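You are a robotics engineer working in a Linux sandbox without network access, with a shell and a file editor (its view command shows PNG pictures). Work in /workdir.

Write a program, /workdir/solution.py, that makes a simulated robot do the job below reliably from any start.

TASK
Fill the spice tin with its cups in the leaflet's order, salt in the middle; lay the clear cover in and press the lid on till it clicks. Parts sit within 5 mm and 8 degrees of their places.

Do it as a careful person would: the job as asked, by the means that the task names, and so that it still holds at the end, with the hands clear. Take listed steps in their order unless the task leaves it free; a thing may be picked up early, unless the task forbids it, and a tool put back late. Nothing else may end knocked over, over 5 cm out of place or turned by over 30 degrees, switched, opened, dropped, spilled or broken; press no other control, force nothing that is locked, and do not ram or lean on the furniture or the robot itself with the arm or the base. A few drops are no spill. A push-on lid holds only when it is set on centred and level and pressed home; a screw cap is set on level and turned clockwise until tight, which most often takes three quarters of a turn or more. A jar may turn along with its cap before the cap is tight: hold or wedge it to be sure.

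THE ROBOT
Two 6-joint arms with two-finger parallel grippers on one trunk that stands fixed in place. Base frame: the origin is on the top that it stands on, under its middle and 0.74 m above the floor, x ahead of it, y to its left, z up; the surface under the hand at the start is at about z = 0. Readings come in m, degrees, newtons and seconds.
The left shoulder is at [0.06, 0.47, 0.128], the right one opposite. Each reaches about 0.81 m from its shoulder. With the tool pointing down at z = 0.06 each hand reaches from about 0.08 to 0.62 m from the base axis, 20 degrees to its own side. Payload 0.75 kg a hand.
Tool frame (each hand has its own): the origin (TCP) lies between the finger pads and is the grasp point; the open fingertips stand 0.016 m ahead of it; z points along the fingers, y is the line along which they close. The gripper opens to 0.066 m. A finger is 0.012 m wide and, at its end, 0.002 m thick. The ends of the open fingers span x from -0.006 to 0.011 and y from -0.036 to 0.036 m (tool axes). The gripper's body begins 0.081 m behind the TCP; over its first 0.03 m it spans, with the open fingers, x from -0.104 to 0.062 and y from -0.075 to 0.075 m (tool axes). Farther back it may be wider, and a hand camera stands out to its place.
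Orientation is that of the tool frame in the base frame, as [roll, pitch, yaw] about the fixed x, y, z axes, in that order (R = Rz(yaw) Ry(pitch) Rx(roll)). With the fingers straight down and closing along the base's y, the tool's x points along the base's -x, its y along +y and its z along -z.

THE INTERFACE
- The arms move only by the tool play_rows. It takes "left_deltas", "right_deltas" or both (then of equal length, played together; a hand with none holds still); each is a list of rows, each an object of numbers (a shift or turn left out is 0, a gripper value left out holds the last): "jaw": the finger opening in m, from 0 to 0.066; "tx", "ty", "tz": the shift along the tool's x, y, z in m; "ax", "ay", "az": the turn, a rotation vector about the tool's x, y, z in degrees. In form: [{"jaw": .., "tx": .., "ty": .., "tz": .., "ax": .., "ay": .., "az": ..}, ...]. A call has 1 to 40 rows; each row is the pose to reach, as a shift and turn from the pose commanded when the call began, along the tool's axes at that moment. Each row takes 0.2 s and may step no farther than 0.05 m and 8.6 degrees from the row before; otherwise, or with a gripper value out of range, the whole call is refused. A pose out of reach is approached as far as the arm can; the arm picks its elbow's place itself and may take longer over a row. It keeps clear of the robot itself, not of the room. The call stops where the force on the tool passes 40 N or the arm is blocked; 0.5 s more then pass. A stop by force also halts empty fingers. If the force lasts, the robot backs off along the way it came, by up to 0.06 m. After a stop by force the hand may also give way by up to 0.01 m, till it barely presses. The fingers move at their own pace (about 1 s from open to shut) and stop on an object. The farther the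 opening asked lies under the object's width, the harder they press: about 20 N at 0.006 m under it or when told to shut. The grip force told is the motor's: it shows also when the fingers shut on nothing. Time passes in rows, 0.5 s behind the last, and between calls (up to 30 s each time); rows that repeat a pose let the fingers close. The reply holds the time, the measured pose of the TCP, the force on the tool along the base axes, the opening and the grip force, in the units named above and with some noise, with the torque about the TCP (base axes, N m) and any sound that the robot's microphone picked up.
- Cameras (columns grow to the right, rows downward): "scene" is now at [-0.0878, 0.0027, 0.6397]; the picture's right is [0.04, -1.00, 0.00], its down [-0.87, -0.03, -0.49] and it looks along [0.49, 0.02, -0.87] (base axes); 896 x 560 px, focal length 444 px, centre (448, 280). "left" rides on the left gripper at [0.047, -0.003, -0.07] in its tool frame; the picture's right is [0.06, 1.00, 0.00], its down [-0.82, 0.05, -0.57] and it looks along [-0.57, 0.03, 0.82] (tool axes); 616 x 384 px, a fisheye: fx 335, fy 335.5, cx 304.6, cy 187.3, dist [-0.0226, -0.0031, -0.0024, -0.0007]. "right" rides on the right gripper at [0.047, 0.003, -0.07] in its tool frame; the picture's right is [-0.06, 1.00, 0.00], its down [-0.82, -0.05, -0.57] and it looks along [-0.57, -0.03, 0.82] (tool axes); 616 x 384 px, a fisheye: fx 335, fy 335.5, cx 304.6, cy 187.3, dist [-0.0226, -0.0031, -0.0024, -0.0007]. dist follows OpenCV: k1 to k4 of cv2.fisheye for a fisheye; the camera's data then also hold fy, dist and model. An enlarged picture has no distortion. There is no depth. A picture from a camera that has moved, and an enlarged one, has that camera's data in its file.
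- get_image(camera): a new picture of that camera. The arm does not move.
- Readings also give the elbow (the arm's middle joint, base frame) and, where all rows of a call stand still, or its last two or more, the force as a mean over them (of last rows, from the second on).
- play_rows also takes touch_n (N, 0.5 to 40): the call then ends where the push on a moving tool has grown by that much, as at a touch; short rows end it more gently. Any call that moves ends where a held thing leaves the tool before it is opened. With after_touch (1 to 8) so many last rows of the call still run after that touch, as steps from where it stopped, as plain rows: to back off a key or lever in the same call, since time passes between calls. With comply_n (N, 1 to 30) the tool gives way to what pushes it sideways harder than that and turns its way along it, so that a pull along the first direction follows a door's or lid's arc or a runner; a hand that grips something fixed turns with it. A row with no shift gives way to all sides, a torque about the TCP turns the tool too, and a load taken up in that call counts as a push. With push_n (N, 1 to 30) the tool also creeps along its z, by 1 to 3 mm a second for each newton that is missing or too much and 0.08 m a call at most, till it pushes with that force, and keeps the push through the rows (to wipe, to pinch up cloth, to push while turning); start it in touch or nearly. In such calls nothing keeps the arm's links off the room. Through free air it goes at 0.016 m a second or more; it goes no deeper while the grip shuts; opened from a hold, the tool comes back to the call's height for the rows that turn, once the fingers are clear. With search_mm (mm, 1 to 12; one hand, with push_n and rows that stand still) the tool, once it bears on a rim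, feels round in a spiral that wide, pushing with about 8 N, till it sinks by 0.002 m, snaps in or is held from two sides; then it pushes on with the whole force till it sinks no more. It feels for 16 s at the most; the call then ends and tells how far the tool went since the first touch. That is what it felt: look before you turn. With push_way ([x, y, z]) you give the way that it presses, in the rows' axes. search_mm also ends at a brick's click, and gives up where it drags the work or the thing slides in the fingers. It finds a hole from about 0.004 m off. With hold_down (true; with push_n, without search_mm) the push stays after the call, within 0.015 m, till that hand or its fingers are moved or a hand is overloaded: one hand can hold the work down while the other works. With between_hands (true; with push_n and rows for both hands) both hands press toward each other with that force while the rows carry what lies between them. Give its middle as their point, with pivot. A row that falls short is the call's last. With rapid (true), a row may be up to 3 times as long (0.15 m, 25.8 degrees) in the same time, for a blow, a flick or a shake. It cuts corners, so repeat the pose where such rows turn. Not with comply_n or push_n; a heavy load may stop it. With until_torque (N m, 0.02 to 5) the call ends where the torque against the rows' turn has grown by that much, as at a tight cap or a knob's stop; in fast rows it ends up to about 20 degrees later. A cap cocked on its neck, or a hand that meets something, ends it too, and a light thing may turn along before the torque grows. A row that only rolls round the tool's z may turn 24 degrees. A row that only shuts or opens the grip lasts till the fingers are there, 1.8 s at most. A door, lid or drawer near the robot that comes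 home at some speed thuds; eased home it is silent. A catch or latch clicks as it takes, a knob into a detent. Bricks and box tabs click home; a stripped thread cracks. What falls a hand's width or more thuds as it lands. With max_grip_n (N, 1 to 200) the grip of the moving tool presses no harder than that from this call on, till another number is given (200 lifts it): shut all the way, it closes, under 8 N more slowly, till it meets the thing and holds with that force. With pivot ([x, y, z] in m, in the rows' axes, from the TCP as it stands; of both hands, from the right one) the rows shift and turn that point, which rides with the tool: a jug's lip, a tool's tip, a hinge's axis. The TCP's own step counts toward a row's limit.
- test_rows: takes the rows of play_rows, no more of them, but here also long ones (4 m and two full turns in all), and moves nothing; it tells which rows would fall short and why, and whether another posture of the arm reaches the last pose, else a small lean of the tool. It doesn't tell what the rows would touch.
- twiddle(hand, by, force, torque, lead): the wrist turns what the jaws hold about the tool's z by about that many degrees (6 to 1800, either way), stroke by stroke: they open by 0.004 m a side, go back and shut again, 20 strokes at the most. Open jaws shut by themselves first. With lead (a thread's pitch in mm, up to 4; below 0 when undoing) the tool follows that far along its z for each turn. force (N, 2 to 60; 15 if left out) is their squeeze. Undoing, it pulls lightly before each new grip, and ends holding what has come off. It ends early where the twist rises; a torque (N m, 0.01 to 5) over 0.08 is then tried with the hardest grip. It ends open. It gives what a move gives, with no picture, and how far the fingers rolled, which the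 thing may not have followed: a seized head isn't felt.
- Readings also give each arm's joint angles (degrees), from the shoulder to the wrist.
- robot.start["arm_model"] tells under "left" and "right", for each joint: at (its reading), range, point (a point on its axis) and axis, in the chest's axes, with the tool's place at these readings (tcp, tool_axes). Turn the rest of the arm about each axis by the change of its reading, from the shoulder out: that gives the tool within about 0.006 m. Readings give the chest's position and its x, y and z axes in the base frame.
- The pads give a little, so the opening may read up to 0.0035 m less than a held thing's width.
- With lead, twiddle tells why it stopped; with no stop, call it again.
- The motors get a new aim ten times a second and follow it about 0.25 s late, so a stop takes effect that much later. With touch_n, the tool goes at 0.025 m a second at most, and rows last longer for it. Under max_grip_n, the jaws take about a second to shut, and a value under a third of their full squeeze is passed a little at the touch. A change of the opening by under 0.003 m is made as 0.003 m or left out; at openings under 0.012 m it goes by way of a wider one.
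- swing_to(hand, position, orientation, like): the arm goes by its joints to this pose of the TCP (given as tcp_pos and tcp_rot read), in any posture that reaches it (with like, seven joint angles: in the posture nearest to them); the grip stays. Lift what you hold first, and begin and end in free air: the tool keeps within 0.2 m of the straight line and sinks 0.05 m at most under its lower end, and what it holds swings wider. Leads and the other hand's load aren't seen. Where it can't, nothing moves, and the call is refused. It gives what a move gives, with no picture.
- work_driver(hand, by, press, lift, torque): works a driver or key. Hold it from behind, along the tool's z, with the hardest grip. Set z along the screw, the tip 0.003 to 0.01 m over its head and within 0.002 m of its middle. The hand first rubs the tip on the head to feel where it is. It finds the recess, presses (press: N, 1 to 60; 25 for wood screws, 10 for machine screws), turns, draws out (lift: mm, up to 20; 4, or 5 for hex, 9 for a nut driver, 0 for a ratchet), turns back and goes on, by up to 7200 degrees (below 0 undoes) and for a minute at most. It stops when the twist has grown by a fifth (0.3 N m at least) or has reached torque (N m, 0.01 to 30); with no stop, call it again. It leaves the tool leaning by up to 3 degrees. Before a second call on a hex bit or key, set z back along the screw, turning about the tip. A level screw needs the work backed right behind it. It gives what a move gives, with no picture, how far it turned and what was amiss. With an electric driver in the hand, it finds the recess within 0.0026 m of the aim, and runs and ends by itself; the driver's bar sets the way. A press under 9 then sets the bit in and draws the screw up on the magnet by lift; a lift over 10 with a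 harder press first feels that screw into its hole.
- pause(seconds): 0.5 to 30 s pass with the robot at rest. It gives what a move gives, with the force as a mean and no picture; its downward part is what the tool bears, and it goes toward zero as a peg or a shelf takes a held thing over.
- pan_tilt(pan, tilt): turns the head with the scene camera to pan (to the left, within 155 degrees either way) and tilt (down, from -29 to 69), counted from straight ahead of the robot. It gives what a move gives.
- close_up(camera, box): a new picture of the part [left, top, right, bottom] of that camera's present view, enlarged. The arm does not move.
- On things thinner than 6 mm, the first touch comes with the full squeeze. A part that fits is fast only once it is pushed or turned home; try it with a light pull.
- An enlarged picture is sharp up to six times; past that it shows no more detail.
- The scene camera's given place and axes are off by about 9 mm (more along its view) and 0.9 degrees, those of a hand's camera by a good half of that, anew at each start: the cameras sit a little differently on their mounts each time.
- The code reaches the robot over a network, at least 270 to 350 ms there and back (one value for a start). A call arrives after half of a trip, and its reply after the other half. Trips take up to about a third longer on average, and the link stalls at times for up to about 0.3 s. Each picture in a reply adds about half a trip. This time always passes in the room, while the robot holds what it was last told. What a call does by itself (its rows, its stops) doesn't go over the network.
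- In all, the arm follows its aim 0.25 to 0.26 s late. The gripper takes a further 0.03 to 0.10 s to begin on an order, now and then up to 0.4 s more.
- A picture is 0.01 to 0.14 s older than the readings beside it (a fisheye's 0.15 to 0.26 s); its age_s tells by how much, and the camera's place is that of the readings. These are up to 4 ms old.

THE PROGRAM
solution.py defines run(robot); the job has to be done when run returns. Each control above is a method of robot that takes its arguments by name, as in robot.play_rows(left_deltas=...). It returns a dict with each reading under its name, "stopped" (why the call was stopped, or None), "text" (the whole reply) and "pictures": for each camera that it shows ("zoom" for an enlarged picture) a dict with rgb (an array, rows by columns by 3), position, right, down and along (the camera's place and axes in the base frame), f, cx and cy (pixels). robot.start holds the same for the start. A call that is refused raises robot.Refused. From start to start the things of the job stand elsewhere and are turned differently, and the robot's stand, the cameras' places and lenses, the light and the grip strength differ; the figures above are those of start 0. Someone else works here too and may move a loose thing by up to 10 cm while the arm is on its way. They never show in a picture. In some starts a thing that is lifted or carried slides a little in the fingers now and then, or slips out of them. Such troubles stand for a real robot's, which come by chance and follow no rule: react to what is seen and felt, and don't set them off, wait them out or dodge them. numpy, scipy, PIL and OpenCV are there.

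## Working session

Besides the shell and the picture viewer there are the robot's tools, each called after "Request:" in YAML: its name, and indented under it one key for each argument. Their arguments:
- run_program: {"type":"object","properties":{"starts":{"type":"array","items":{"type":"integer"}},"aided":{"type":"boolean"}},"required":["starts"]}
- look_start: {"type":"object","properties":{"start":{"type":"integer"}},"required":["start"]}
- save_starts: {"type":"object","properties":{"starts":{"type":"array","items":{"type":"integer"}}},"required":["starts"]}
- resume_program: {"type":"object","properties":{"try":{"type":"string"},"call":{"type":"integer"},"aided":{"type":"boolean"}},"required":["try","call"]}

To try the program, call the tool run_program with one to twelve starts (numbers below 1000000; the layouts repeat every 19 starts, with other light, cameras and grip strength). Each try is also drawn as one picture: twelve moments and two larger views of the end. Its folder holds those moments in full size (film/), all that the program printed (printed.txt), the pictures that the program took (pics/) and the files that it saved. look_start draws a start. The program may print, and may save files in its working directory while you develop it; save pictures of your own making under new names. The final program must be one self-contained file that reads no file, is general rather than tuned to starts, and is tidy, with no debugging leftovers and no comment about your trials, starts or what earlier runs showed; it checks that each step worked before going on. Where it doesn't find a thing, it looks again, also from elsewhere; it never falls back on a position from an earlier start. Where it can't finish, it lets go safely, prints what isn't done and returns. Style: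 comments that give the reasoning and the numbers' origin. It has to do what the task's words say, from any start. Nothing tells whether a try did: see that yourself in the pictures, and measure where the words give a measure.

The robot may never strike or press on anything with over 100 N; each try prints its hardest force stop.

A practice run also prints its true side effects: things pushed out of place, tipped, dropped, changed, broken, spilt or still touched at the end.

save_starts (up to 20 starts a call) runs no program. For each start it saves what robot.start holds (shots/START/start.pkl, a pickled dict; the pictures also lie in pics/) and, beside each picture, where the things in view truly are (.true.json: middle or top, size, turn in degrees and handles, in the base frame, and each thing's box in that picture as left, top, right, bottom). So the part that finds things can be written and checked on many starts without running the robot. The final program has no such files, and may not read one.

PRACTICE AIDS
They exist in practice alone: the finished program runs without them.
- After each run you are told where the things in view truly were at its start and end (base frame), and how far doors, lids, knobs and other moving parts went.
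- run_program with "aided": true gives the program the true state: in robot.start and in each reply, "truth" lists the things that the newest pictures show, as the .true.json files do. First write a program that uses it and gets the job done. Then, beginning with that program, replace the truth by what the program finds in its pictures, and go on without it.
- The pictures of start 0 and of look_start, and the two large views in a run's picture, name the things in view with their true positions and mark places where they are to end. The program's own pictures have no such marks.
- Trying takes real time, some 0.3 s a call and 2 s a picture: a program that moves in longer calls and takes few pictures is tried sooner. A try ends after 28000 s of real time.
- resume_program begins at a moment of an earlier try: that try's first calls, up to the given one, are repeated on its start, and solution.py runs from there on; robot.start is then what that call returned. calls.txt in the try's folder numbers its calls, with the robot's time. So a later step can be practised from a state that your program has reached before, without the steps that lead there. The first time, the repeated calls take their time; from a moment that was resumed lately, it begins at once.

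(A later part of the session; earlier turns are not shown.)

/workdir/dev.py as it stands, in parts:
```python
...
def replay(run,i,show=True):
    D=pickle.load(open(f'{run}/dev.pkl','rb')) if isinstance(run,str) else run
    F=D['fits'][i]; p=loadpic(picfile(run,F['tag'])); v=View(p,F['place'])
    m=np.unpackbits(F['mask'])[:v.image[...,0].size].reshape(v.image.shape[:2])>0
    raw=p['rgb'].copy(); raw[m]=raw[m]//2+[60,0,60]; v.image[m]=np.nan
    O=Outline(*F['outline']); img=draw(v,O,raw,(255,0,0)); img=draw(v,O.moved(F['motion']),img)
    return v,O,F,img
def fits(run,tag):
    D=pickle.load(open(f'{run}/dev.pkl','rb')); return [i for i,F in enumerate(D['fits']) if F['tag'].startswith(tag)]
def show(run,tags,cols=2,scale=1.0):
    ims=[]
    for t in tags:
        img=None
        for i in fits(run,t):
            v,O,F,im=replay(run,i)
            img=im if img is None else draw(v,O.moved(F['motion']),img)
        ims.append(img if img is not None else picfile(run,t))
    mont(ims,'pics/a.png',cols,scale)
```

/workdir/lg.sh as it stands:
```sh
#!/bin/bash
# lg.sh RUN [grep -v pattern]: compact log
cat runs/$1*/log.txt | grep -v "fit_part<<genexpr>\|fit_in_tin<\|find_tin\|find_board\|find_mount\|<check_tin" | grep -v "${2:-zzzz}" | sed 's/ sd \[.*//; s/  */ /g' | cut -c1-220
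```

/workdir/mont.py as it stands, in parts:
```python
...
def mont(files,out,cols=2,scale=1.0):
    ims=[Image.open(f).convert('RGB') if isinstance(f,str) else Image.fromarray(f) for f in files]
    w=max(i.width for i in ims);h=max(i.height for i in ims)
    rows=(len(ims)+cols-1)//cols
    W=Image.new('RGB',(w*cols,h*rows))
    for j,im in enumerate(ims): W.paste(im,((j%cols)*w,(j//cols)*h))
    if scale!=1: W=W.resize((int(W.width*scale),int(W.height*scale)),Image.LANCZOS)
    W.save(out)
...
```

Request:
run_program:
  starts: [4,5,6,7,8,9,10,11,13,16,18,15]
  aided: true

```text
start 4: the program ran to its end; ended at 657 s after 366 calls; force stops 0; side effects: none; picture: runs/020_start4/film.png
truly, at the start (base frame, m): round spice tin middle [0.27, -0.005, 0.043], turned -90.0 degrees; salt cup middle [0.144, -0.311, 0.026], turned -161.0 degrees; turmeric cup middle [0.232, 0.189, 0.031], turned 174.0 degrees; chilli cup middle [0.427, -0.054, 0.031], turned -13.0 degrees; oregano cup middle [0.185, -0.224, 0.031], turned 89.0 degrees; coriander cup middle [0.427, 0.083, 0.031], turned -90.0 degrees; peppercorn cup middle [0.122, 0.247, 0.019], turned 33.0 degrees; cumin cup middle [0.4, -0.176, 0.031], turned -108.0 degrees; clear cover middle [0.363, 0.227, 0.021], turned -90.0 degrees; spice tin lid middle [0.342, -0.33, 0.029], turned -99.0 degrees; dark wooden board middle [0.315, -0.005, 0.006], turned -90.0 degrees; spice tin leaflet middle [0.575, -0.005, 0.133], turned -90.0 degrees; red napkin middle [0.306, 0.485, 0.021], its own corners [[0.265, 0.505, 0.001], [0.291, 0.385, 0.003], [0.281, 0.545, 0.03], [0.316, 0.573, 0.001]], 20% lying open
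truly, at the end (base frame, m): round spice tin middle [0.272, 0.001, 0.043], turned -89.0 degrees; salt cup middle [0.273, 0.001, 0.035], turned 69.0 degrees; turmeric cup middle [0.321, -0.03, 0.035], turned -141.0 degrees; chilli cup middle [0.324, 0.03, 0.035], turned -12.0 degrees; oregano cup middle [0.272, 0.06, 0.035], turned 165.0 degrees; coriander cup middle [0.22, 0.032, 0.035], turned -162.0 degrees; peppercorn cup middle [0.221, -0.026, 0.035], turned 4.0 degrees; cumin cup middle [0.272, -0.057, 0.035], turned -74.0 degrees; clear cover middle [0.271, 0.001, 0.063], turned -120.0 degrees; spice tin lid middle [0.272, 0.001, 0.084], turned -9.0 degrees; red napkin middle [0.306, 0.485, 0.021], its own corners [[0.265, 0.505, 0.001], [0.291, 0.385, 0.003], [0.281, 0.545, 0.03], [0.316, 0.573, 0.001]], 20% lying open; red tape gun middle [0.109, 0.766, 0.029], turned 10.0 degrees
t=384 Trouble: the tin is not where it was
t=656 Done

start 5: the program ran to its end; ended at 151 s after 91 calls; force stops 0; side effects: none; picture: runs/020_start5/film.png
truly, at the start (base frame, m): round spice tin middle [0.32, -0.055, 0.043], turned -90.0 degrees; salt cup middle [0.178, -0.345, 0.019], turned 102.0 degrees; turmeric cup middle [0.214, 0.249, 0.031], turned 5.0 degrees; chilli cup middle [0.477, -0.055, 0.031], turned -90.0 degrees; oregano cup middle [0.191, -0.209, 0.026], turned -108.0 degrees; coriander cup middle [0.477, 0.033, 0.031], turned -90.0 degrees; peppercorn cup middle [0.262, 0.135, 0.031], turned 22.0 degrees; cumin cup middle [0.477, -0.143, 0.031], turned -90.0 degrees; clear cover middle [0.413, 0.177, 0.021], turned -90.0 degrees; spice tin lid middle [0.413, -0.287, 0.029], turned -90.0 degrees; dark wooden board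 middle [0.365, -0.055, 0.006], turned -90.0 degrees; spice tin leaflet middle [0.625, -0.055, 0.133], turned -90.0 degrees; red napkin middle [0.356, 0.435, 0.021], its own corners [[0.315, 0.455, 0.001], [0.341, 0.335, 0.003], [0.331, 0.495, 0.03], [0.366, 0.523, 0.001]], 20% lying open
truly, at the end (base frame, m): round spice tin middle [0.32, -0.055, 0.043], turned -90.0 degrees; salt cup middle [0.178, -0.345, 0.019], turned 102.0 degrees; turmeric cup middle [0.214, 0.249, 0.031], turned 5.0 degrees; chilli cup middle [0.477, -0.055, 0.031], turned -90.0 degrees; oregano cup middle [0.191, -0.209, 0.026], turned -108.0 degrees; coriander cup middle [0.477, 0.033, 0.031], turned -90.0 degrees; peppercorn cup middle [0.262, 0.135, 0.031], turned 22.0 degrees; cumin cup middle [0.477, -0.143, 0.031], turned -90.0 degrees; clear cover middle [0.413, 0.177, 0.021], turned -90.0 degrees; spice tin lid middle [0.413, -0.287, 0.029], turned -90.0 degrees; red napkin middle [0.356, 0.435, 0.021], its own corners [[0.315, 0.455, 0.001], [0.341, 0.335, 0.003], [0.331, 0.495, 0.03], [0.366, 0.523, 0.001]], 20% lying open; red tape gun middle [0.159, 0.716, 0.029], turned 10.0 degrees
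t=79 Trouble: no hand can take the salt to its place
t=82 Trouble: no hand can take the salt to its place
t=94 Trouble: no hand can take the salt to its place
t=106 Trouble: no hand can take the salt to its place
t=118 Trouble: no hand can take the salt to its place
t=130 Trouble: no hand can take the salt to its place
t=142 Trouble: no hand can take the salt to its place

start 6: the program ran to its end; ended at 738 s after 408 calls; force stops 0; side effects: st turmeric is still touched; picture: runs/020_start6/film.png
truly, at the start (base frame, m): round spice tin middle [0.32, -0.005, 0.043], turned -90.0 degrees; salt cup middle [0.17, -0.194, 0.019], turned -155.0 degrees; turmeric cup middle [0.242, 0.144, 0.031], turned 168.0 degrees; chilli cup middle [0.477, -0.005, 0.031], turned -90.0 degrees; oregano cup middle [0.194, -0.302, 0.027], turned -36.0 degrees; coriander cup middle [0.458, 0.087, 0.031], turned -180.0 degrees; peppercorn cup middle [0.168, 0.279, 0.019], turned -131.0 degrees; cumin cup middle [0.477, -0.093, 0.031], turned -90.0 degrees; clear cover middle [0.413, 0.227, 0.021], turned -90.0 degrees; spice tin lid middle [0.413, -0.237, 0.029], turned -90.0 degrees; dark wooden board middle [0.365, -0.005, 0.006], turned -90.0 degrees; spice tin leaflet middle [0.63, 0.01, 0.133], turned -90.0 degrees; red napkin middle [0.356, 0.485, 0.021], its own corners [[0.315, 0.505, 0.001], [0.341, 0.385, 0.003], [0.331, 0.545, 0.03], [0.366, 0.573, 0.001]], 20% lying open
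truly, at the end (base frame, m): round spice tin middle [0.32, -0.004, 0.043], turned -89.0 degrees; salt cup middle [0.319, -0.005, 0.035], turned -148.0 degrees; turmeric cup middle [0.357, -0.03, 0.121], turned -152.0 degrees; chilli cup middle [0.37, 0.028, 0.035], turned -94.0 degrees; oregano cup middle [0.318, 0.056, 0.035], turned -106.0 degrees; coriander cup middle [0.458, 0.087, 0.031], turned -180.0 degrees; peppercorn cup middle [0.168, 0.279, 0.019], turned -131.0 degrees; cumin cup middle [0.477, -0.093, 0.031], turned -90.0 degrees; clear cover middle [0.413, 0.227, 0.021], turned -90.0 degrees; spice tin lid middle [0.413, -0.237, 0.029], turned -90.0 degrees; dark wooden board middle [0.365, -0.005, 0.006], turned -90.0 degrees; spice tin leaflet middle [0.63, 0.01, 0.133], turned -90.0 degrees
t=226 Trouble: the tin is not where it was
t=355 Trouble: the tin is not where it was
t=432 Trouble: the tin is not where it was
t=508 Trouble: the tin is not where it was
t=584 Trouble: the tin is not where it was
t=660 Trouble: the tin is not where it was
t=737 Trouble: the tin is not where it was

start 7: the program ran to its end; ended at 717 s after 400 calls; force stops 0; side effects: st turmeric is still touched; picture: runs/020_start7/film.png
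truly, at the start (base frame, m): round spice tin middle [0.32, -0.055, 0.043], turned -90.0 degrees; salt cup middle [0.272, -0.38, 0.031], turned 66.0 degrees; turmeric cup middle [0.193, 0.247, 0.026], turned -65.0 degrees; chilli cup middle [0.477, -0.055, 0.031], turned -90.0 degrees; oregano cup middle [0.185, -0.204, 0.025], turned -163.0 degrees; coriander cup middle [0.477, 0.033, 0.031], turned -90.0 degrees; peppercorn cup middle [0.172, 0.121, 0.019], turned 72.0 degrees; cumin cup middle [0.477, -0.143, 0.031], turned -90.0 degrees; clear cover middle [0.411, 0.195, 0.021], turned 95.0 degrees; spice tin lid middle [0.413, -0.287, 0.029], turned -90.0 degrees; dark wooden board middle [0.365, -0.055, 0.006], turned -90.0 degrees; red napkin middle [0.356, 0.435, 0.021], its own corners [[0.315, 0.455, 0.001], [0.341, 0.335, 0.003], [0.331, 0.495, 0.03], [0.366, 0.523, 0.001]], 20% lying open; spice tin leaflet middle [0.625, -0.055, 0.133], turned -90.0 degrees
truly, at the end (base frame, m): round spice tin middle [0.32, -0.054, 0.043], turned -90.0 degrees; salt cup middle [0.321, -0.054, 0.035], turned 42.0 degrees; turmeric cup middle [0.361, -0.077, 0.118], turned -98.0 degrees; chilli cup middle [0.372, -0.025, 0.035], turned -115.0 degrees; oregano cup middle [0.321, 0.005, 0.035], turned 151.0 degrees; coriander cup middle [0.477, 0.033, 0.031], turned -90.0 degrees; peppercorn cup middle [0.172, 0.121, 0.019], turned 72.0 degrees; cumin cup middle [0.477, -0.143, 0.031], turned -90.0 degrees; clear cover middle [0.411, 0.195, 0.021], turned 95.0 degrees; spice tin lid middle [0.413, -0.287, 0.029], turned -90.0 degrees; dark wooden board middle [0.365, -0.055, 0.006], turned -90.0 degrees; spice tin leaflet middle [0.625, -0.055, 0.133], turned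 -90.0 degrees
t=255 Trouble: the tin is not where it was
t=332 Trouble: the tin is not where it was
t=410 Trouble: the tin is not where it was
t=486 Trouble: the tin is not where it was
t=564 Trouble: the tin is not where it was
t=640 Trouble: the tin is not where it was
t=717 Trouble: the tin is not where it was

start 8: the program ran to its end; ended at 787 s after 478 calls; force stops 0; side effects: none; picture: runs/020_start8/film.png
truly, at the start (base frame, m): round spice tin middle [0.316, -0.058, 0.043], turned -90.0 degrees; salt cup middle [0.238, -0.335, 0.031], turned -77.0 degrees; turmeric cup middle [0.265, 0.114, 0.031], turned -107.0 degrees; chilli cup middle [0.473, -0.059, 0.031], turned -90.0 degrees; oregano cup middle [0.255, -0.21, 0.031], turned -90.0 degrees; coriander cup middle [0.474, 0.029, 0.031], turned -90.0 degrees; peppercorn cup middle [0.169, 0.096, 0.019], turned 32.0 degrees; cumin cup middle [0.473, -0.147, 0.031], turned -90.0 degrees; clear cover middle [0.411, 0.173, 0.021], turned -90.0 degrees; spice tin lid middle [0.435, -0.387, 0.028], turned -97.0 degrees; dark wooden board middle [0.361, -0.059, 0.006], turned -90.0 degrees; red napkin middle [0.356, 0.435, 0.021], its own corners [[0.315, 0.456, 0.001], [0.341, 0.335, 0.003], [0.331, 0.495, 0.03], [0.366, 0.523, 0.001]], 20% lying open; spice tin leaflet middle [0.625, -0.055, 0.133], turned -90.0 degrees
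truly, at the end (base frame, m): round spice tin middle [0.318, -0.054, 0.043], turned -91.0 degrees; salt cup middle [0.318, -0.057, 0.035], turned -58.0 degrees; turmeric cup middle [0.367, -0.085, 0.035], turned -66.0 degrees; chilli cup middle [0.368, -0.029, 0.035], turned -103.0 degrees; oregano cup middle [0.315, 0.001, 0.035], turned 9.0 degrees; coriander cup middle [0.474, 0.029, 0.031], turned -90.0 degrees; peppercorn cup middle [0.169, 0.096, 0.019], turned 32.0 degrees; cumin cup middle [0.473, -0.147, 0.031], turned -90.0 degrees; clear cover middle [0.411, 0.173, 0.021], turned -90.0 degrees; spice tin lid middle [0.435, -0.387, 0.028], turned -97.0 degrees; dark wooden board middle [0.361, -0.059, 0.006], turned -90.0 degrees; red napkin middle [0.356, 0.435, 0.021], its own corners [[0.315, 0.456, 0.001], [0.341, 0.335, 0.003], [0.331, 0.495, 0.03], [0.366, 0.523, 0.001]], 20% lying open; spice tin leaflet middle [0.625, -0.055, 0.133], turned -90.0 degrees; red tape gun middle [0.159, 0.716, 0.029], turned 10.0 degrees
t=240 Trouble: the left arm was stopped in row 4 (left hand): the held thing left the tool; the commanded pose is now the measured one
t=268 Trouble: the turmeric is not where it was
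t=306 Trouble: the left arm was stopped in row 1 (left hand): the held thing left the tool; the commanded pose is now the measured one
t=412 Trouble: the tin is not where it was
t=512 Trouble: the tin is not where it was
t=693 Trouble: the right arm was stopped in row 6 (right hand): the held thing left the tool; the commanded pose is now the measured one
t=787 Trouble: the right arm was stopped in row 5 (right hand): the held thing left the tool; the commanded pose is now the measured one

start 9: the program ran to its end; ended at 672 s after 418 calls; force stops 0; side effects: none; picture: runs/020_start9/film.png
truly, at the start (base frame, m): round spice tin middle [0.32, -0.055, 0.043], turned -90.0 degrees; salt cup middle [0.213, -0.355, 0.031], turned -86.0 degrees; turmeric cup middle [0.237, 0.246, 0.031], turned 12.0 degrees; chilli cup middle [0.477, -0.055, 0.031], turned -90.0 degrees; oregano cup middle [0.161, -0.137, 0.019], turned 90.0 degrees; coriander cup middle [0.477, 0.033, 0.031], turned -90.0 degrees; peppercorn cup middle [0.161, 0.094, 0.019], turned 178.0 degrees; cumin cup middle [0.477, -0.143, 0.031], turned -90.0 degrees; clear cover middle [0.413, 0.177, 0.021], turned -90.0 degrees; spice tin lid middle [0.413, -0.287, 0.029], turned -90.0 degrees; dark wooden board middle [0.365, -0.055, 0.006], turned -90.0 degrees; spice tin leaflet middle [0.625, -0.055, 0.133], turned -90.0 degrees; red napkin middle [0.356, 0.435, 0.021], its own corners [[0.315, 0.456, 0.001], [0.341, 0.335, 0.003], [0.331, 0.495, 0.03], [0.366, 0.523, 0.001]], 20% lying open
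truly, at the end (base frame, m): round spice tin middle [0.319, -0.056, 0.043], turned -90.0 degrees; salt cup middle [0.319, -0.055, 0.035], turned -131.0 degrees; turmeric cup middle [0.371, -0.086, 0.035], turned 52.0 degrees; chilli cup middle [0.371, -0.026, 0.035], turned -115.0 degrees; oregano cup middle [0.318, 0.003, 0.035], turned 45.0 degrees; coriander cup middle [0.267, -0.027, 0.035], turned -131.0 degrees; peppercorn cup middle [0.268, -0.083, 0.035], turned -94.0 degrees; cumin cup middle [0.318, -0.116, 0.035], turned -156.0 degrees; clear cover middle [0.32, -0.057, 0.063], turned -70.0 degrees; spice tin lid middle [0.319, -0.056, 0.084], turned -61.0 degrees; red napkin middle [0.356, 0.435, 0.021], its own corners [[0.315, 0.456, 0.001], [0.341, 0.335, 0.003], [0.331, 0.495, 0.03], [0.366, 0.523, 0.001]], 20% lying open; red tape gun middle [0.159, 0.716, 0.029], turned 10.0 degrees; dark wooden board middle [0.365, -0.055, 0.006], turned -90.0 degrees
t=340 Trouble: the tin is not where it was
t=472 Trouble: the tin is not where it was
t=671 Done

start 10: the program ran to its end; ended at 254 s after 151 calls; force stops 0; side effects: none; picture: runs/020_start10/film.png
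truly, at the start (base frame, m): round spice tin middle [0.315, -0.027, 0.043], turned 81.0 degrees; salt cup middle [0.264, -0.316, 0.031], turned -102.0 degrees; turmeric cup middle [0.274, 0.264, 0.031], turned -17.0 degrees; chilli cup middle [0.477, -0.055, 0.031], turned -90.0 degrees; oregano cup middle [0.179, -0.226, 0.019], turned 129.0 degrees; coriander cup middle [0.477, 0.033, 0.031], turned -90.0 degrees; peppercorn cup middle [0.186, 0.177, 0.025], turned 94.0 degrees; cumin cup middle [0.477, -0.143, 0.031], turned -90.0 degrees; clear cover middle [0.413, 0.177, 0.021], turned -90.0 degrees; spice tin lid middle [0.413, -0.287, 0.029], turned -90.0 degrees; dark wooden board middle [0.365, -0.055, 0.006], turned -90.0 degrees; spice tin leaflet middle [0.625, -0.055, 0.133], turned -90.0 degrees; red napkin middle [0.356, 0.435, 0.021], its own corners [[0.315, 0.455, 0.001], [0.341, 0.335, 0.003], [0.331, 0.495, 0.03], [0.366, 0.523, 0.001]], 20% lying open
truly, at the end (base frame, m): round spice tin middle [0.315, -0.027, 0.043], turned 81.0 degrees; salt cup middle [0.315, -0.027, 0.035], turned -81.0 degrees; turmeric cup middle [0.274, 0.264, 0.031], turned -17.0 degrees; chilli cup middle [0.477, -0.055, 0.031], turned -90.0 degrees; oregano cup middle [0.136, -0.196, 0.028], turned 66.0 degrees; coriander cup middle [0.477, 0.033, 0.031], turned -90.0 degrees; peppercorn cup middle [0.186, 0.177, 0.025], turned 94.0 degrees; cumin cup middle [0.477, -0.143, 0.031], turned -90.0 degrees; clear cover middle [0.413, 0.177, 0.021], turned -90.0 degrees; spice tin lid middle [0.413, -0.287, 0.029], turned -90.0 degrees; red napkin middle [0.356, 0.435, 0.021], its own corners [[0.315, 0.455, 0.001], [0.341, 0.335, 0.003], [0.331, 0.495, 0.03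], [0.366, 0.523, 0.001]], 20% lying open; red tape gun middle [0.159, 0.716, 0.029], turned 10.0 degrees
t=156 Trouble: the right arm was stopped in row 6 (right hand): the held thing left the tool; the commanded pose is now the measured one
t=197 Trouble: the right arm was stopped in row 8 (right hand): the held thing left the tool; the commanded pose is now the measured one
t=207 Trouble: the oregano was not found
t=217 Trouble: the oregano was not found
t=226 Trouble: the oregano was not found
t=236 Trouble: the oregano was not found
t=246 Trouble: the oregano was not found

start 11: the program ran to its end; ended at 734 s after 436 calls; force stops 0; side effects: none; picture: runs/020_start11/film.png
truly, at the start (base frame, m): round spice tin middle [0.267, 0.043, 0.043], turned -90.0 degrees; salt cup middle [0.201, -0.288, 0.031], turned 92.0 degrees; turmeric cup middle [0.205, 0.317, 0.031], turned 105.0 degrees; chilli cup middle [0.406, 0.051, 0.031], turned 87.0 degrees; oregano cup middle [0.149, -0.118, 0.029], turned 74.0 degrees; coriander cup middle [0.424, 0.132, 0.031], turned -90.0 degrees; peppercorn cup middle [0.219, 0.211, 0.031], turned 115.0 degrees; cumin cup middle [0.425, -0.044, 0.031], turned -90.0 degrees; clear cover middle [0.36, 0.275, 0.021], turned -90.0 degrees; spice tin lid middle [0.361, -0.189, 0.029], turned -90.0 degrees; red napkin middle [0.306, 0.535, 0.021], its own corners [[0.265, 0.555, 0.001], [0.291, 0.435, 0.003], [0.281, 0.595, 0.03], [0.316, 0.623, 0.001]], 20% lying open
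truly, at the end (base frame, m): round spice tin middle [0.268, 0.044, 0.043], turned -90.0 degrees; salt cup middle [0.268, 0.044, 0.035], turned -164.0 degrees; turmeric cup middle [0.32, 0.014, 0.035], turned 51.0 degrees; chilli cup middle [0.32, 0.073, 0.035], turned 117.0 degrees; oregano cup middle [0.268, 0.103, 0.035], turned 20.0 degrees; coriander cup middle [0.217, 0.073, 0.035], turned 19.0 degrees; peppercorn cup middle [0.216, 0.014, 0.035], turned 64.0 degrees; cumin cup middle [0.269, -0.015, 0.035], turned -135.0 degrees; clear cover middle [0.269, 0.044, 0.063], turned -120.0 degrees; spice tin lid middle [0.268, 0.044, 0.084], turned 17.0 degrees; red napkin middle [0.306, 0.535, 0.021], its own corners [[0.265, 0.555, 0.001], [0.291, 0.435, 0.003], [0.281, 0.595, 0.03], [0.316, 0.623, 0.001]], 20% lying open; red tape gun middle [0.109, 0.816, 0.029], turned 10.0 degrees
t=375 Trouble: the left arm was stopped in row 5 (left hand): the held thing left the tool; the commanded pose is now the measured one
t=617 Trouble: the lid catches on something on its way in
t=733 Done

start 13: the program ran to its end; ended at 541 s after 305 calls; force stops 0; side effects: none; picture: runs/020_start13/film.png
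truly, at the start (base frame, m): round spice tin middle [0.27, -0.005, 0.043], turned -90.0 degrees; salt cup middle [0.187, -0.337, 0.031], turned -106.0 degrees; turmeric cup middle [0.201, 0.346, 0.028], turned -89.0 degrees; chilli cup middle [0.427, -0.005, 0.031], turned -90.0 degrees; oregano cup middle [0.145, -0.209, 0.027], turned 122.0 degrees; coriander cup middle [0.427, 0.083, 0.031], turned -90.0 degrees; peppercorn cup middle [0.189, 0.195, 0.031], turned -46.0 degrees; cumin cup middle [0.427, -0.093, 0.031], turned -90.0 degrees; clear cover middle [0.363, 0.227, 0.021], turned -90.0 degrees; spice tin lid middle [0.363, -0.237, 0.029], turned -90.0 degrees; dark wooden board middle [0.315, -0.005, 0.006], turned -90.0 degrees; spice tin leaflet middle [0.575, -0.005, 0.133], turned -90.0 degrees; red napkin middle [0.306, 0.485, 0.021], its own corners [[0.265, 0.505, 0.001], [0.291, 0.385, 0.003], [0.281, 0.545, 0.03], [0.316, 0.573, 0.001]], 20% lying open
truly, at the end (base frame, m): round spice tin middle [0.27, -0.002, 0.043], turned -91.0 degrees; salt cup middle [0.27, -0.002, 0.035], turned -26.0 degrees; turmeric cup middle [0.321, -0.033, 0.035], turned 131.0 degrees; chilli cup middle [0.321, 0.028, 0.035], turned -110.0 degrees; oregano cup middle [0.269, 0.058, 0.035], turned 58.0 degrees; coriander cup middle [0.219, 0.029, 0.035], turned 15.0 degrees; peppercorn cup middle [0.22, -0.029, 0.035], turned -116.0 degrees; cumin cup middle [0.269, -0.061, 0.035], turned -159.0 degrees; clear cover middle [0.272, -0.002, 0.063], turned 5.0 degrees; spice tin lid middle [0.27, -0.002, 0.084], turned 55.0 degrees; red napkin middle [0.306, 0.485, 0.021], its own corners [[0.265, 0.505, 0.001], [0.291, 0.385, 0.003], [0.281, 0.545, 0.03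], [0.316, 0.573, 0.001]], 20% lying open; red tape gun middle [0.109, 0.766, 0.029], turned 10.0 degrees
t=540 Done

start 16: the program ran to its end; ended at 856 s after 502 calls; force stops 0; side effects: none; picture: runs/020_start16/film.png
truly, at the start (base frame, m): round spice tin middle [0.27, -0.005, 0.043], turned -90.0 degrees; salt cup middle [0.143, -0.254, 0.026], turned 19.0 degrees; turmeric cup middle [0.117, 0.205, 0.019], turned 155.0 degrees; chilli cup middle [0.427, -0.005, 0.031], turned -90.0 degrees; oregano cup middle [0.145, -0.153, 0.027], turned -70.0 degrees; coriander cup middle [0.427, 0.083, 0.031], turned -90.0 degrees; peppercorn cup middle [0.198, 0.314, 0.031], turned 124.0 degrees; cumin cup middle [0.427, -0.093, 0.031], turned -90.0 degrees; clear cover middle [0.363, 0.227, 0.021], turned -90.0 degrees; spice tin lid middle [0.363, -0.237, 0.029], turned -90.0 degrees; red napkin middle [0.306, 0.485, 0.021], its own corners [[0.265, 0.505, 0.001], [0.291, 0.385, 0.003], [0.281, 0.545, 0.03], [0.316, 0.573, 0.001]], 20% lying open; dark wooden board middle [0.315, -0.005, 0.006], turned -90.0 degrees
truly, at the end (base frame, m): round spice tin middle [0.268, -0.007, 0.043], turned -89.0 degrees; salt cup middle [0.267, -0.006, 0.035], turned -77.0 degrees; turmeric cup middle [0.321, -0.034, 0.035], turned -103.0 degrees; chilli cup middle [0.318, 0.022, 0.035], turned -109.0 degrees; oregano cup middle [0.265, 0.051, 0.035], turned -134.0 degrees; coriander cup middle [0.216, 0.021, 0.035], turned 126.0 degrees; peppercorn cup middle [0.216, -0.036, 0.035], turned -54.0 degrees; cumin cup middle [0.268, -0.066, 0.035], turned -133.0 degrees; clear cover middle [0.269, -0.008, 0.063], turned 0.0 degrees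; spice tin lid middle [0.268, -0.007, 0.084], turned 25.0 degrees; red napkin middle [0.306, 0.485, 0.021], its own corners [[0.265, 0.505, 0.001], [0.291, 0.385, 0.003], [0.281, 0.545, 0.03], [0.316, 0.573, 0.001]], 20% lying open; red tape gun middle [0.109, 0.766, 0.029], turned 10.0 degrees
t=212 Trouble: the right arm was stopped in row 6 (right hand): the held thing left the tool; the commanded pose is now the measured one
t=307 Trouble: the left arm was stopped in row 5 (left hand): the held thing left the tool; the commanded pose is now the measured one
t=856 Done

start 18: the program ran to its end; ended at 444 s after 267 calls; force stops 0; side effects: none; picture: runs/020_start18/film.png
truly, at the start (base frame, m): round spice tin middle [0.32, -0.055, 0.043], turned -90.0 degrees; salt cup middle [0.175, -0.073, 0.019], turned 95.0 degrees; turmeric cup middle [0.191, 0.253, 0.026], turned -100.0 degrees; chilli cup middle [0.477, -0.055, 0.031], turned -90.0 degrees; oregano cup middle [0.215, -0.342, 0.031], turned 135.0 degrees; coriander cup middle [0.477, 0.033, 0.031], turned -90.0 degrees; peppercorn cup middle [0.278, 0.301, 0.026], turned 16.0 degrees; cumin cup middle [0.477, -0.143, 0.031], turned -90.0 degrees; clear cover middle [0.413, 0.177, 0.021], turned -90.0 degrees; spice tin lid middle [0.413, -0.287, 0.029], turned -90.0 degrees; dark wooden board middle [0.365, -0.055, 0.006], turned -90.0 degrees; spice tin leaflet middle [0.628, -0.072, 0.133], turned -90.0 degrees; red napkin middle [0.356, 0.435, 0.021], its own corners [[0.315, 0.455, 0.001], [0.341, 0.335, 0.003], [0.331, 0.495, 0.03], [0.366, 0.523, 0.001]], 20% lying open
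truly, at the end (base frame, m): round spice tin middle [0.322, -0.054, 0.043], turned -89.0 degrees; salt cup middle [0.326, -0.053, 0.035], turned -64.0 degrees; turmeric cup middle [0.373, -0.084, 0.035], turned -3.0 degrees; chilli cup middle [0.374, -0.025, 0.035], turned -107.0 degrees; oregano cup middle [0.319, 0.005, 0.035], turned -109.0 degrees; coriander cup middle [0.477, 0.033, 0.031], turned -90.0 degrees; peppercorn cup middle [0.278, -0.084, 0.035], turned -101.0 degrees; cumin cup middle [0.325, -0.114, 0.035], turned -155.0 degrees; clear cover middle [0.413, 0.177, 0.021], turned -90.0 degrees; spice tin lid middle [0.413, -0.287, 0.029], turned -90.0 degrees; red napkin middle [0.356, 0.435, 0.021], its own corners [[0.315, 0.455, 0.001], [0.341, 0.335, 0.003], [0.331, 0.495, 0.03], [0.366, 0.523, 0.001]], 20% lying open; red tape gun middle [0.159, 0.716, 0.029], turned 10.0 degrees
t=382 Trouble: no hand can take the salt to its place
t=385 Trouble: no hand can take the salt to its place
t=395 Trouble: no hand can take the salt to its place
t=405 Trouble: no hand can take the salt to its place
t=415 Trouble: no hand can take the salt to its place
t=425 Trouble: no hand can take the salt to its place
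t=435 Trouble: no hand can take the salt to its place

start 15: the program ran to its end; ended at 803 s after 469 calls; force stops 0; side effects: none; picture: runs/020_start15/film.png
truly, at the start (base frame, m): round spice tin middle [0.315, -0.06, 0.043], turned -91.0 degrees; salt cup middle [0.21, -0.385, 0.031], turned -7.0 degrees; turmeric cup middle [0.193, 0.265, 0.027], turned -90.0 degrees; chilli cup middle [0.472, -0.061, 0.031], turned -91.0 degrees; oregano cup middle [0.245, -0.215, 0.031], turned -145.0 degrees; coriander cup middle [0.462, 0.025, 0.031], turned 171.0 degrees; peppercorn cup middle [0.228, 0.111, 0.031], turned 24.0 degrees; cumin cup middle [0.472, -0.149, 0.031], turned -91.0 degrees; clear cover middle [0.411, 0.171, 0.021], turned -91.0 degrees; spice tin lid middle [0.406, -0.293, 0.029], turned -91.0 degrees; dark wooden board middle [0.36, -0.06, 0.006], turned -91.0 degrees; spice tin leaflet middle [0.631, -0.068, 0.133], turned -91.0 degrees; red napkin middle [0.356, 0.435, 0.021], its own corners [[0.315, 0.455, 0.001], [0.341, 0.335, 0.003], [0.331, 0.495, 0.03], [0.366, 0.523, 0.001]], 20% lying open
truly, at the end (base frame, m): round spice tin middle [0.316, -0.06, 0.043], turned -90.0 degrees; salt cup middle [0.315, -0.06, 0.035], turned -27.0 degrees; turmeric cup middle [0.367, -0.09, 0.035], turned 5.0 degrees; chilli cup middle [0.367, -0.029, 0.035], turned -116.0 degrees; oregano cup middle [0.314, 0.0, 0.035], turned -65.0 degrees; coriander cup middle [0.264, -0.03, 0.035], turned -89.0 degrees; peppercorn cup middle [0.264, -0.088, 0.035], turned 104.0 degrees; cumin cup middle [0.314, -0.118, 0.035], turned -155.0 degrees; clear cover middle [0.316, -0.06, 0.063], turned -70.0 degrees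; spice tin lid middle [0.316, -0.06, 0.084], turned -56.0 degrees; red napkin middle [0.356, 0.435, 0.021], its own corners [[0.315, 0.455, 0.001], [0.341, 0.335, 0.003], [0.331, 0.495, 0.03], [0.366, 0.523, 0.001]], 20% lying open; red tape gun middle [0.159, 0.716, 0.029], turned 10.0 degrees
t=248 Trouble: the tin is not where it was
t=290 Trouble: the chilli was not found
t=300 Trouble: the chilli was not found
t=452 Trouble: the tin is not where it was
t=538 Trouble: the tin is not where it was
t=803 Done
```

```bash
cd /workdir && for s in 4 6 7 8 9 15; do echo == $s; grep -B2 "Trouble: the tin" runs/020_start$s/log.txt | grep "fit " | sed 's/  */ /g' | head -3; done; grep -h "sight_tin" runs/020*/log.txt | awk '{print $5}' | sort -n | awk '{a[NR]=$1} END{for(i=0;i<=10;i++) printf "%s ", a[int(1+i*(NR-1)/10)]; print NR}'; grep -h "check_tin" runs/020*/log.txt | grep "fit_part<check_tin" | awk '{print $5}' | sort -n | head -5 | tr '\n' ' '
```

```text
== 4
 fit 207_left sight_tin<measured q 0.32 shift [2.2 0.7 0.8] turn [-0.5 0.5 0.9]
== 6
 fit 116_right sight_tin<measured q 0.30 shift [-0.8 1.4 -0.4] turn [ 0.1 0. -0.1]
 fit 195_left sight_tin<measured q 0.32 shift [-0.4 2.5 0.3] turn [-0.2 0.2 0. ]
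 fit 241_left sight_tin<measured q 0.33 shift [-0.6 2.3 0.2] turn [-0.2 0.2 0. ]
== 7
 fit 142_left sight_tin<measured q 0.32 shift [-4.7 -0.1 2.5] turn [-0.9 0.4 1. ]
 fit 187_left sight_tin<measured q 0.26 shift [-4.5 -1.9 1.4] turn [-0.2 0.5 0.2]
 fit 232_left sight_tin<measured q 0.28 shift [-4.5 -2.2 1.6] turn [-0.2 0.6 0.1]
== 8
 fit 253_right sight_tin<measured q 0.29 shift [-0.7 0.3 -0.1] turn [-0.2 -0.3 0.5]
 fit 316_right sight_tin<measured q 0.29 shift [ 0.8 -0.8 1. ] turn [ 0. -0. -0.2]
== 9
 fit 209_right sight_tin<measured q 0.20 shift [1. 0.3 0.2] turn [ 0.1 -0.1 -0. ]
 fit 289_right sight_tin<measured q 0.21 shift [ 1.5 -0. 0.4] turn [-0.1 0.1 -0.2]
== 15
 fit 143_left sight_tin<measured q 0.33 shift [-1.8 0.6 0.6] turn [-0. 0.3 -0.1]
 fit 270_right sight_tin<measured q 0.31 shift [1.7 0.3 0.6] turn [ 0.1 -0.2 -0.1]
 fit 318_right sight_tin<measured q 0.33 shift [1.9 0.1 0.6] turn [ 0.1 -0.3 -0.1]
0.20 0.33 0.39 0.43 0.48 0.53 0.59 0.63 0.66 0.69 0.80 188
0.69 0.69 0.70 0.70 0.70 
```

```bash
cd /workdir && rm -f pics/a.png && python - <<'EOF'
from dev import *
ims=[]
for r,t in (('020_start4','207'),('020_start6','116'),('020_start6','195'),('020_start7','187'),('020_start9','209'),('020_start15','270')):
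    r='runs/'+r; img=None
    for i in fits(r,t):
        v,O,F,im=replay(r,i)
        if 'sight_tin' in F['who']: ims.append(im)
mont(ims,'pics/a.png',3,1.0)
EOF
```

```text
(no output)
```

View /workdir/pics/a.png

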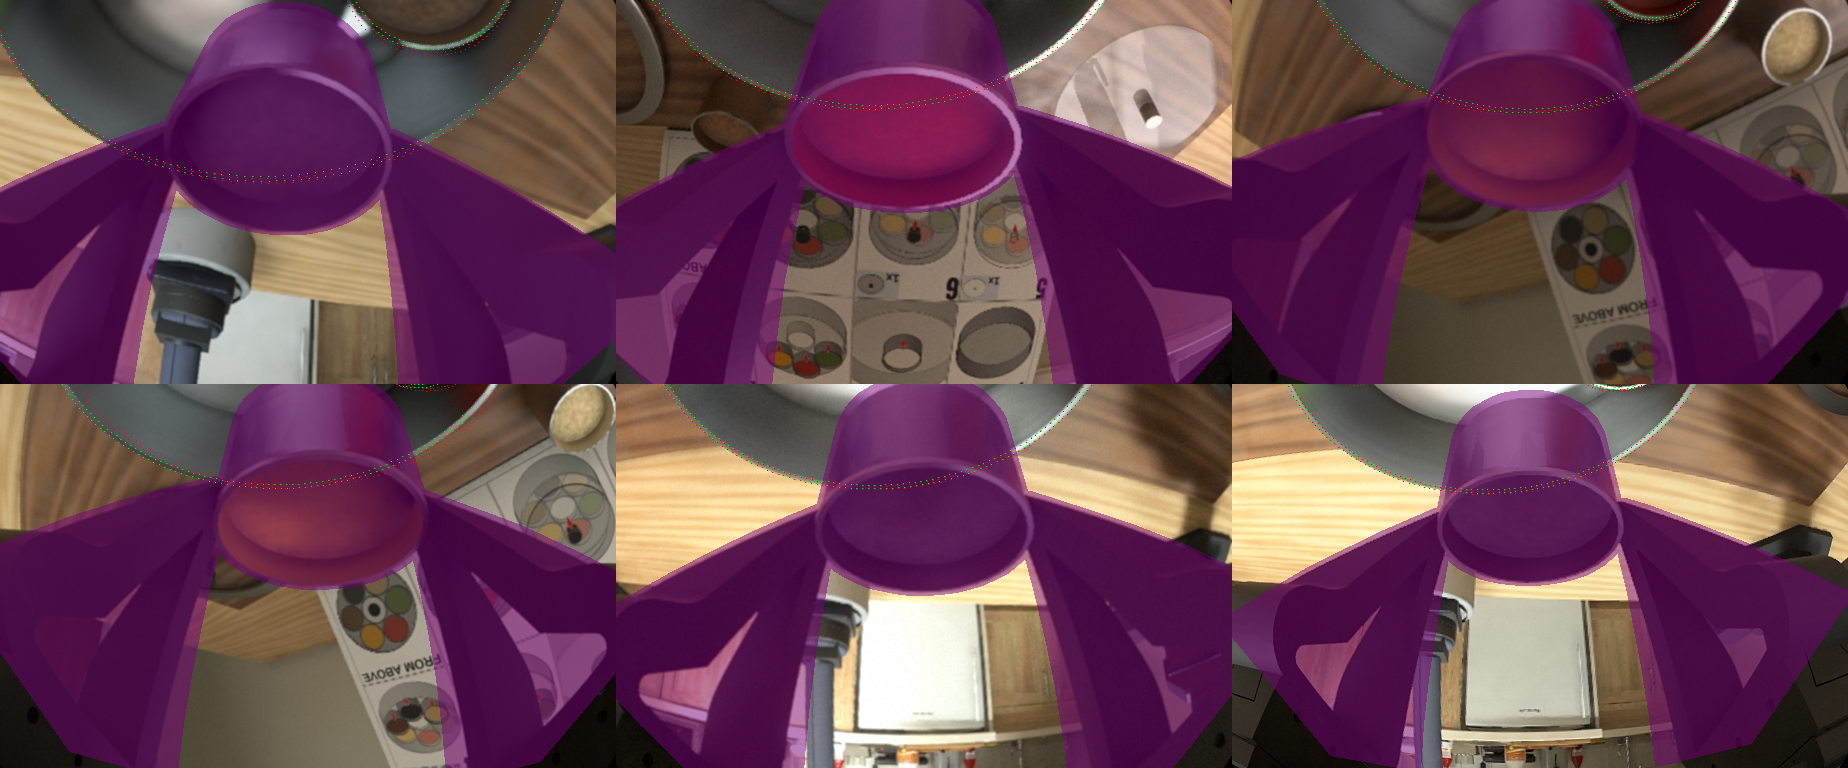

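```bash
cd /workdir && for s in 4 8 18 11 16; do echo == $s; ./lg.sh 020_start$s/ >/dev/null 2>&1; grep -v "step\[\|   fit \|held \|SEEN\|^press\|CAL" runs/020_start$s/log.txt | sed 's/Grip(lean=//; s/ahead=//; s/depth=//; s/ z35 t0//g; s/\(\.[0-9]\{4\}\)[0-9]*/\1/g; s/; the commanded.*//' | tr '\n' ' ' | sed 's/TRUE/\n  TRUE/g' | cut -c1-420; echo; done
```

```text
== 4
salt right 10, 0, 0.015) 165.0 0.9628 place 35.0 0 0.0 left 0.0009    
  TRUE tin [ 0.27  -0.005  0.043] | salt r2 a0.0 oregano right 10, 0, 0.015) 15.0 0.1644 place 90.0 0 0.1433 left 0.0018    
  TRUE tin [ 0.271 -0.001  0.043] | salt r1 a0.0 | oreg r59 a89.0 chilli right 20, 0, 0.0065) 15.0 2.1427 place 15.0 0 0.7160 left 0.0018    
  TRUE tin [0.272 0.    0.043] | salt r2 a0.0 | chil r60 a29.1 | oreg r59 a90.0 turmeric left 20, 0, 0.01) -90.0 2.0721 place -45.0 0.004 1.2001 left 0.0039    
  TRUE tin [0.272 0.    0.043] | salt r2 a0.0 | turm r58 a-32.3 | chil r60 a29.1 | oreg r59 a90.0 cumin right 0, 0, 0.0065) 45.0 2.4860 place 80.0 0.004 1.2183 left 0.0041    
  TRUE tin [0.272 0.    0.043] | salt r2 a0.0 | turm r58 a-32.3 | chil r60 a29.1 | oreg r59 a90.0 | cumi r58 a-89.0 peppercorn left 15, 0, 0.0065) -130.0 1.9034 place -165.0 0 0.8407 Trouble: the tin is not where it was peppercorn left 15, 0, 0.0065) -105.0 1.7516 place -160.0 0.004 0.8322 left 0.0039    
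  TRUE tin [0.272 0.    0.043] | salt r2 a0.0 | turm r58 a-32.3 | chil r60 a29.1 | oreg r59 a90.0 | pepp r58 a-152.1 | cumi r58 a-89.0 coriander left 0, 0.003, 0.0055) -140.0 4.3455 place 150.0 0.008 3.4766 left 0.0067    
  TRUE tin [0.271 0.    0.043] | salt r2 a0.0 | turm r58 a-31.0 | chil r60 a29.1 | oreg r60 a89.0 | cori r60 a148.7 | pepp r58 a-152.1 | cumi r58 a-89.0 cover left 0, 0, 0.0055) -95.0 1.0041 place -125.0 0 1.1125 left 0.0015 lid right 5, 0, 0.0055) -25.0 0.0277 place 65.0 0 4.5540e-05 left 0.0023    [360] heard: snap Done 

== 8
salt right 0, 0, 0.015) -20.0 0.0 place 0.0 0 0.0 left 0.0018    
  TRUE tin [ 0.316 -0.058  0.043] | salt r0 a0.0 oregano right 10, 0, 0.015) 5.0 0.1111 place 90.0 0 0.3256 left 0.0014    
  TRUE tin [ 0.316 -0.057  0.043] | salt r1 a90.0 | oreg r59 a89.0 chilli right 20, 0, 0.01) 35.0 1.7268 place 15.0 0 0.5504 left 0.0012    
  TRUE tin [ 0.318 -0.056  0.043] | salt r1 a180.0 | chil r59 a28.3 | oreg r58 a91.0 turmeric left 25, 0, 0.0065) -90.0 1.9684 turmeric left 25, 0, 0.0065) -90.0 1.9683 Trouble: the turmeric is not where it was turmeric left 25, 0, 0.0065) -85.0 1.9686 turmeric left 25, 0, 0.0065) -85.0 1.9687 place -50.0 0.004 1.4349 left 0.0004    
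  TRUE tin [ 0.318 -0.056  0.043] | salt r1 a180.0 | turm r58 a-32.3 | chil r59 a42.3 | oreg r60 a97.7 oregano right 30, 0, 0.0065) 120.0 6.2161 place 120.0 0.008 3.8391 Trouble: the tin is not where it was oregano right 25, 0.003, 0.0055) 90.0 4.3679 place 110.0 0.008 3.4290 left 0.0319 Trouble: the tin is not where it was oregano right 20, 0, 0.0065) 85.0 3.2083 place 115.0 0.008 2.9138 left 0.0075    
  TRUE tin [ 0.318 -0.055  0.043] | salt r1 a180.0 | turm r58 a-32.3 | chil r60 a34.8 | oreg r58 a93.0 chilli right 10, 0.003, 0.0055) 30.0 4.6225 place 30.0 0.008 4.1638 left 0.0059    
  TRUE tin [ 0.318 -0.054  0.043] | salt r1 a-135.0 | turm r59 a-33.1 | chil r57 a30.6 | oreg r56 a97.1 oregano right 15, 0, 0.0065) 110.0 1.8109 oregano right 25, 0, 0.0065) 110.0 1.7616 place 110.0 0 0.8087 left 9.8432e-05    
  TRUE tin [ 0.318 -0.054  0.043] | salt r1 a-135.0 | turm r58 a-32.3 | chil r56 a26.6 | oreg r56 a93.1 oregano right 20, 0, 0.01) 110.0 1.2858 

== 18
salt right 10, 0, 0.015) 160.0 0.4701 place 5.0 0 0.0 left 0.0004    
  TRUE tin [ 0.32  -0.055  0.043] | salt r1 a45.0 oregano right 10, 0, 0.015) -25.0 0.4729 place 90.0 0 0.0 left 4.6292e-05    
  TRUE tin [ 0.32  -0.055  0.043] | salt r1 a45.0 | oreg r59 a91.9 chilli right 20, 0, 0.0065) 40.0 1.6740 place 20.0 0.004 0.6666 left 0.0053    
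  TRUE tin [ 0.322 -0.054  0.043] | salt r1 a90.0 | chil r60 a31.3 | oreg r59 a92.9 turmeric left 20, 0, 0.01) -140.0 2.4134 place -45.0 0.004 1.3994 left 0.0046    
  TRUE tin [ 0.322 -0.054  0.043] | salt r1 a90.0 | turm r59 a-30.5 | chil r60 a31.3 | oreg r59 a92.9 cumin right -20, 0, 0.0065) 135.0 2.1833 place 70.0 0.004 1.2100 left 0.0050    
  TRUE tin [ 0.322 -0.054  0.043] | salt r1 a90.0 | turm r59 a-30.5 | chil r60 a31.3 | oreg r59 a92.9 | cumi r60 a-91.0 peppercorn left 15, 0.003, 0.0055) 30.0 7.3286 place -85.0 0.004 5.5681 left 0.0122    
  TRUE tin [ 0.322 -0.054  0.043] | salt r4 a14.0 | turm r59 a-30.5 | chil r60 a29.1 | oreg r59 a92.9 | pepp r53 a-145.7 | cumi r60 a-87.1 salt left -20, 0, 0.015) -180.0 inf Trouble: no hand can take the salt to its place salt left -20, 0, 0.015) -180.0 inf Trouble: no hand can take the salt to its place salt left -20, 0, 0.015) -180.0 inf Trouble: no hand can take the salt to its place salt left -20, 0, 0.015) -180

== 11
salt right 10, 0, 0.015) 0.0 0.2567 place 105.0 0 0.1074 left 0.0002    
  TRUE tin [0.267 0.043 0.043] | salt r1 a0.0 oregano right 35, 0, 0.015) 155.0 2.3433 place 100.0 0 0.0 left 0.0001    
  TRUE tin [0.267 0.043 0.043] | salt r1 a0.0 | oreg r59 a90.0 chilli left 20, 0, 0.0065) -15.0 1.6726 place 15.0 0 0.4000 left 0.0004    
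  TRUE tin [0.267 0.043 0.043] | salt r1 a0.0 | chil r60 a30.0 | oreg r59 a90.0 turmeric left 10, 0, 0.01) 15.0 2.0755 place -40.0 0.008 1.8253 left 0.0083    
  TRUE tin [0.268 0.043 0.043] | salt r0 a0.0 | turm r60 a-30.0 | chil r59 a29.6 | oreg r59 a91.0 cumin left 30, 0, 0.01) -65.0 2.3672 place -110.0 0 0.7738 left 0.0004    
  TRUE tin [0.268 0.043 0.043] | salt r0 a0.0 | turm r60 a-30.0 | chil r59 a29.6 | oreg r59 a91.0 | cumi r59 a-90.0 peppercorn left 10, 0, 0.01) -100.0 2.0316 place -160.0 0.008 1.7298 peppercorn left 10, 0, 0.01) -100.0 1.9927 place -160.0 0.008 1.9159 left 0.0097    
  TRUE tin [0.268 0.043 0.043] | salt r0 a0.0 | turm r60 a-30.0 | chil r59 a29.6 | oreg r59 a91.0 | pepp r60 a-150.9 | cumi r59 a-90.0 coriander left 0, -0.003, 0.0055) -140.0 3.3266 place -30.0 0.008 1.4034 left 0.0079    
  TRUE tin [0.268 0.043 0.043] | salt r0 a0.0 | turm r60 a-30.0 | chil r59 a29.6 | oreg r59 a91.0 | cori r60 a150.0 | pepp r60 a-150.0 | cumi r59 a-90.0 cover left 0, 0, 0.0055) -90.0 1.0041 place -120.0 0 1.2408 left 0.0014 lid right 10, 0, 0.0055) -5.0 0.2298 place 105.0 0 0.1295 left 0.0056 left 0.0057 left 0.0051 Trouble: the lid catches on something on its way in lid right 10, 0, 0.0055) -5.0 0.2328 place 105.0 

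== 16
salt right 20, 0, 0.015) 150.0 0.6494 place 55.0 0 0.0 left 0.0012    
  TRUE tin [ 0.27  -0.005  0.043] | salt r1 a135.0 oregano right 30, 0, 0.015) 140.0 1.1500 place 75.0 0 0.0 left 0.0010    
  TRUE tin [ 0.27  -0.005  0.043] | salt r1 a135.0 | oreg r60 a91.0 chilli right 25, 0, 0.0065) 30.0 2.0634 chilli right 25, 0, 0.0065) 30.0 2.0646 place 15.0 0.004 0.9136 left 0.0009    
  TRUE tin [ 0.27  -0.005  0.043] | salt r1 a135.0 | chil r58 a30.1 | oreg r59 a92.9 turmeric left 15, 0, 0.0065) -145.0 1.8655 turmeric left 15, 0, 0.0065) -145.0 1.9558 place -45.0 0 0.2091 left 0.0009    
  TRUE tin [ 0.27  -0.005  0.043] | salt r1 a135.0 | turm r59 a-31.8 | chil r58 a30.1 | oreg r59 a92.9 cumin right 0, 0, 0.0065) 135.0 2.6901 place 80.0 0.008 3.2155 left 0.0031    
  TRUE tin [ 0.27  -0.005  0.043] | salt r1 a135.0 | turm r59 a-31.8 | chil r58 a30.1 | oreg r59 a92.9 | cumi r60 a-91.9 cumin left 25, 0, 0.0065) -110.0 2.2104 place -110.0 0 0.7014 left 8.9104e-05    
  TRUE tin [ 0.27  -0.005  0.043] | salt r1 a135.0 | turm r58 a-28.8 | chil r58 a30.1 | oreg r59 a92.9 | cumi r57 a-93.0 peppercorn left 15, 0, 0.01) 15.0 2.8198 place -165.0 0.008 1.7435 left 0.0067    
  TRUE tin [ 0.27  -0.005  0.043] | salt r1 a135.0 | turm r58 a-28.8 | chil r58 a30.1 | oreg r59 a92.9 | pepp r58 a-153.4 | cumi r57 a-93.0 cumin right 0, -0.003, 0.0055) 90.0 4.8287 place 90.0 0.008 1.3913 left 0.0045    
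  TRUE tin [ 0.27  -0.005  0.043] | salt r1 a135.0 | turm r58 a-28.8 | chil r58 a30.1 | oreg r59 a92.9 | pepp r58 a-153.4 | cumi r60 a-91.0 peppercorn right -20, 0, 0.0065) 10.0 2.4975 place 10.0 0 0.5994 left -0.0039    
  TRUE tin [ 0.268 -0.008  0.043] | salt r1 a135.0 | turm r59 a-26.1 | chil r58 a31.0 | oreg r59 a92.9 | pepp r60 a-150.9 | cumi r59 a-82.1 cumin left 15, 0.003, 0.0055) -95.0 5.0668 place -90.0 0.008 1.4275 left 0.0080    
  TRUE tin [ 0.268 -0.008  0.043] | salt r1 a135.0 | turm r59 a-26.1 | chil r58 a31.0 | oreg r59 a92.9 | pepp r60 a-150.9 | cumi r58 a-90.0 coriander left 15, 0.003, 0.0055) -65.0 5.6402 place 150.0 0.008 4.9446 left 0.0056    
  TRUE tin [ 0.268 -0.008  0.043] | salt r1 a135.0 | turm r59 a-26.1 | chil r58 a31.0 | oreg r59 a92.9 | cori r60 a150.9 | pepp r60 a-150.9 | cumi r58 a-90.0 cover left 0, 0, 0.0055) -95.0 1.0635 place -5.0 0 2.8745 left 0.0017 lid right 0, 0, 0.0055) -20.0 0.0014 place 95.0 0 0.0    [495] heard: snap left 0.0019 Done 
```

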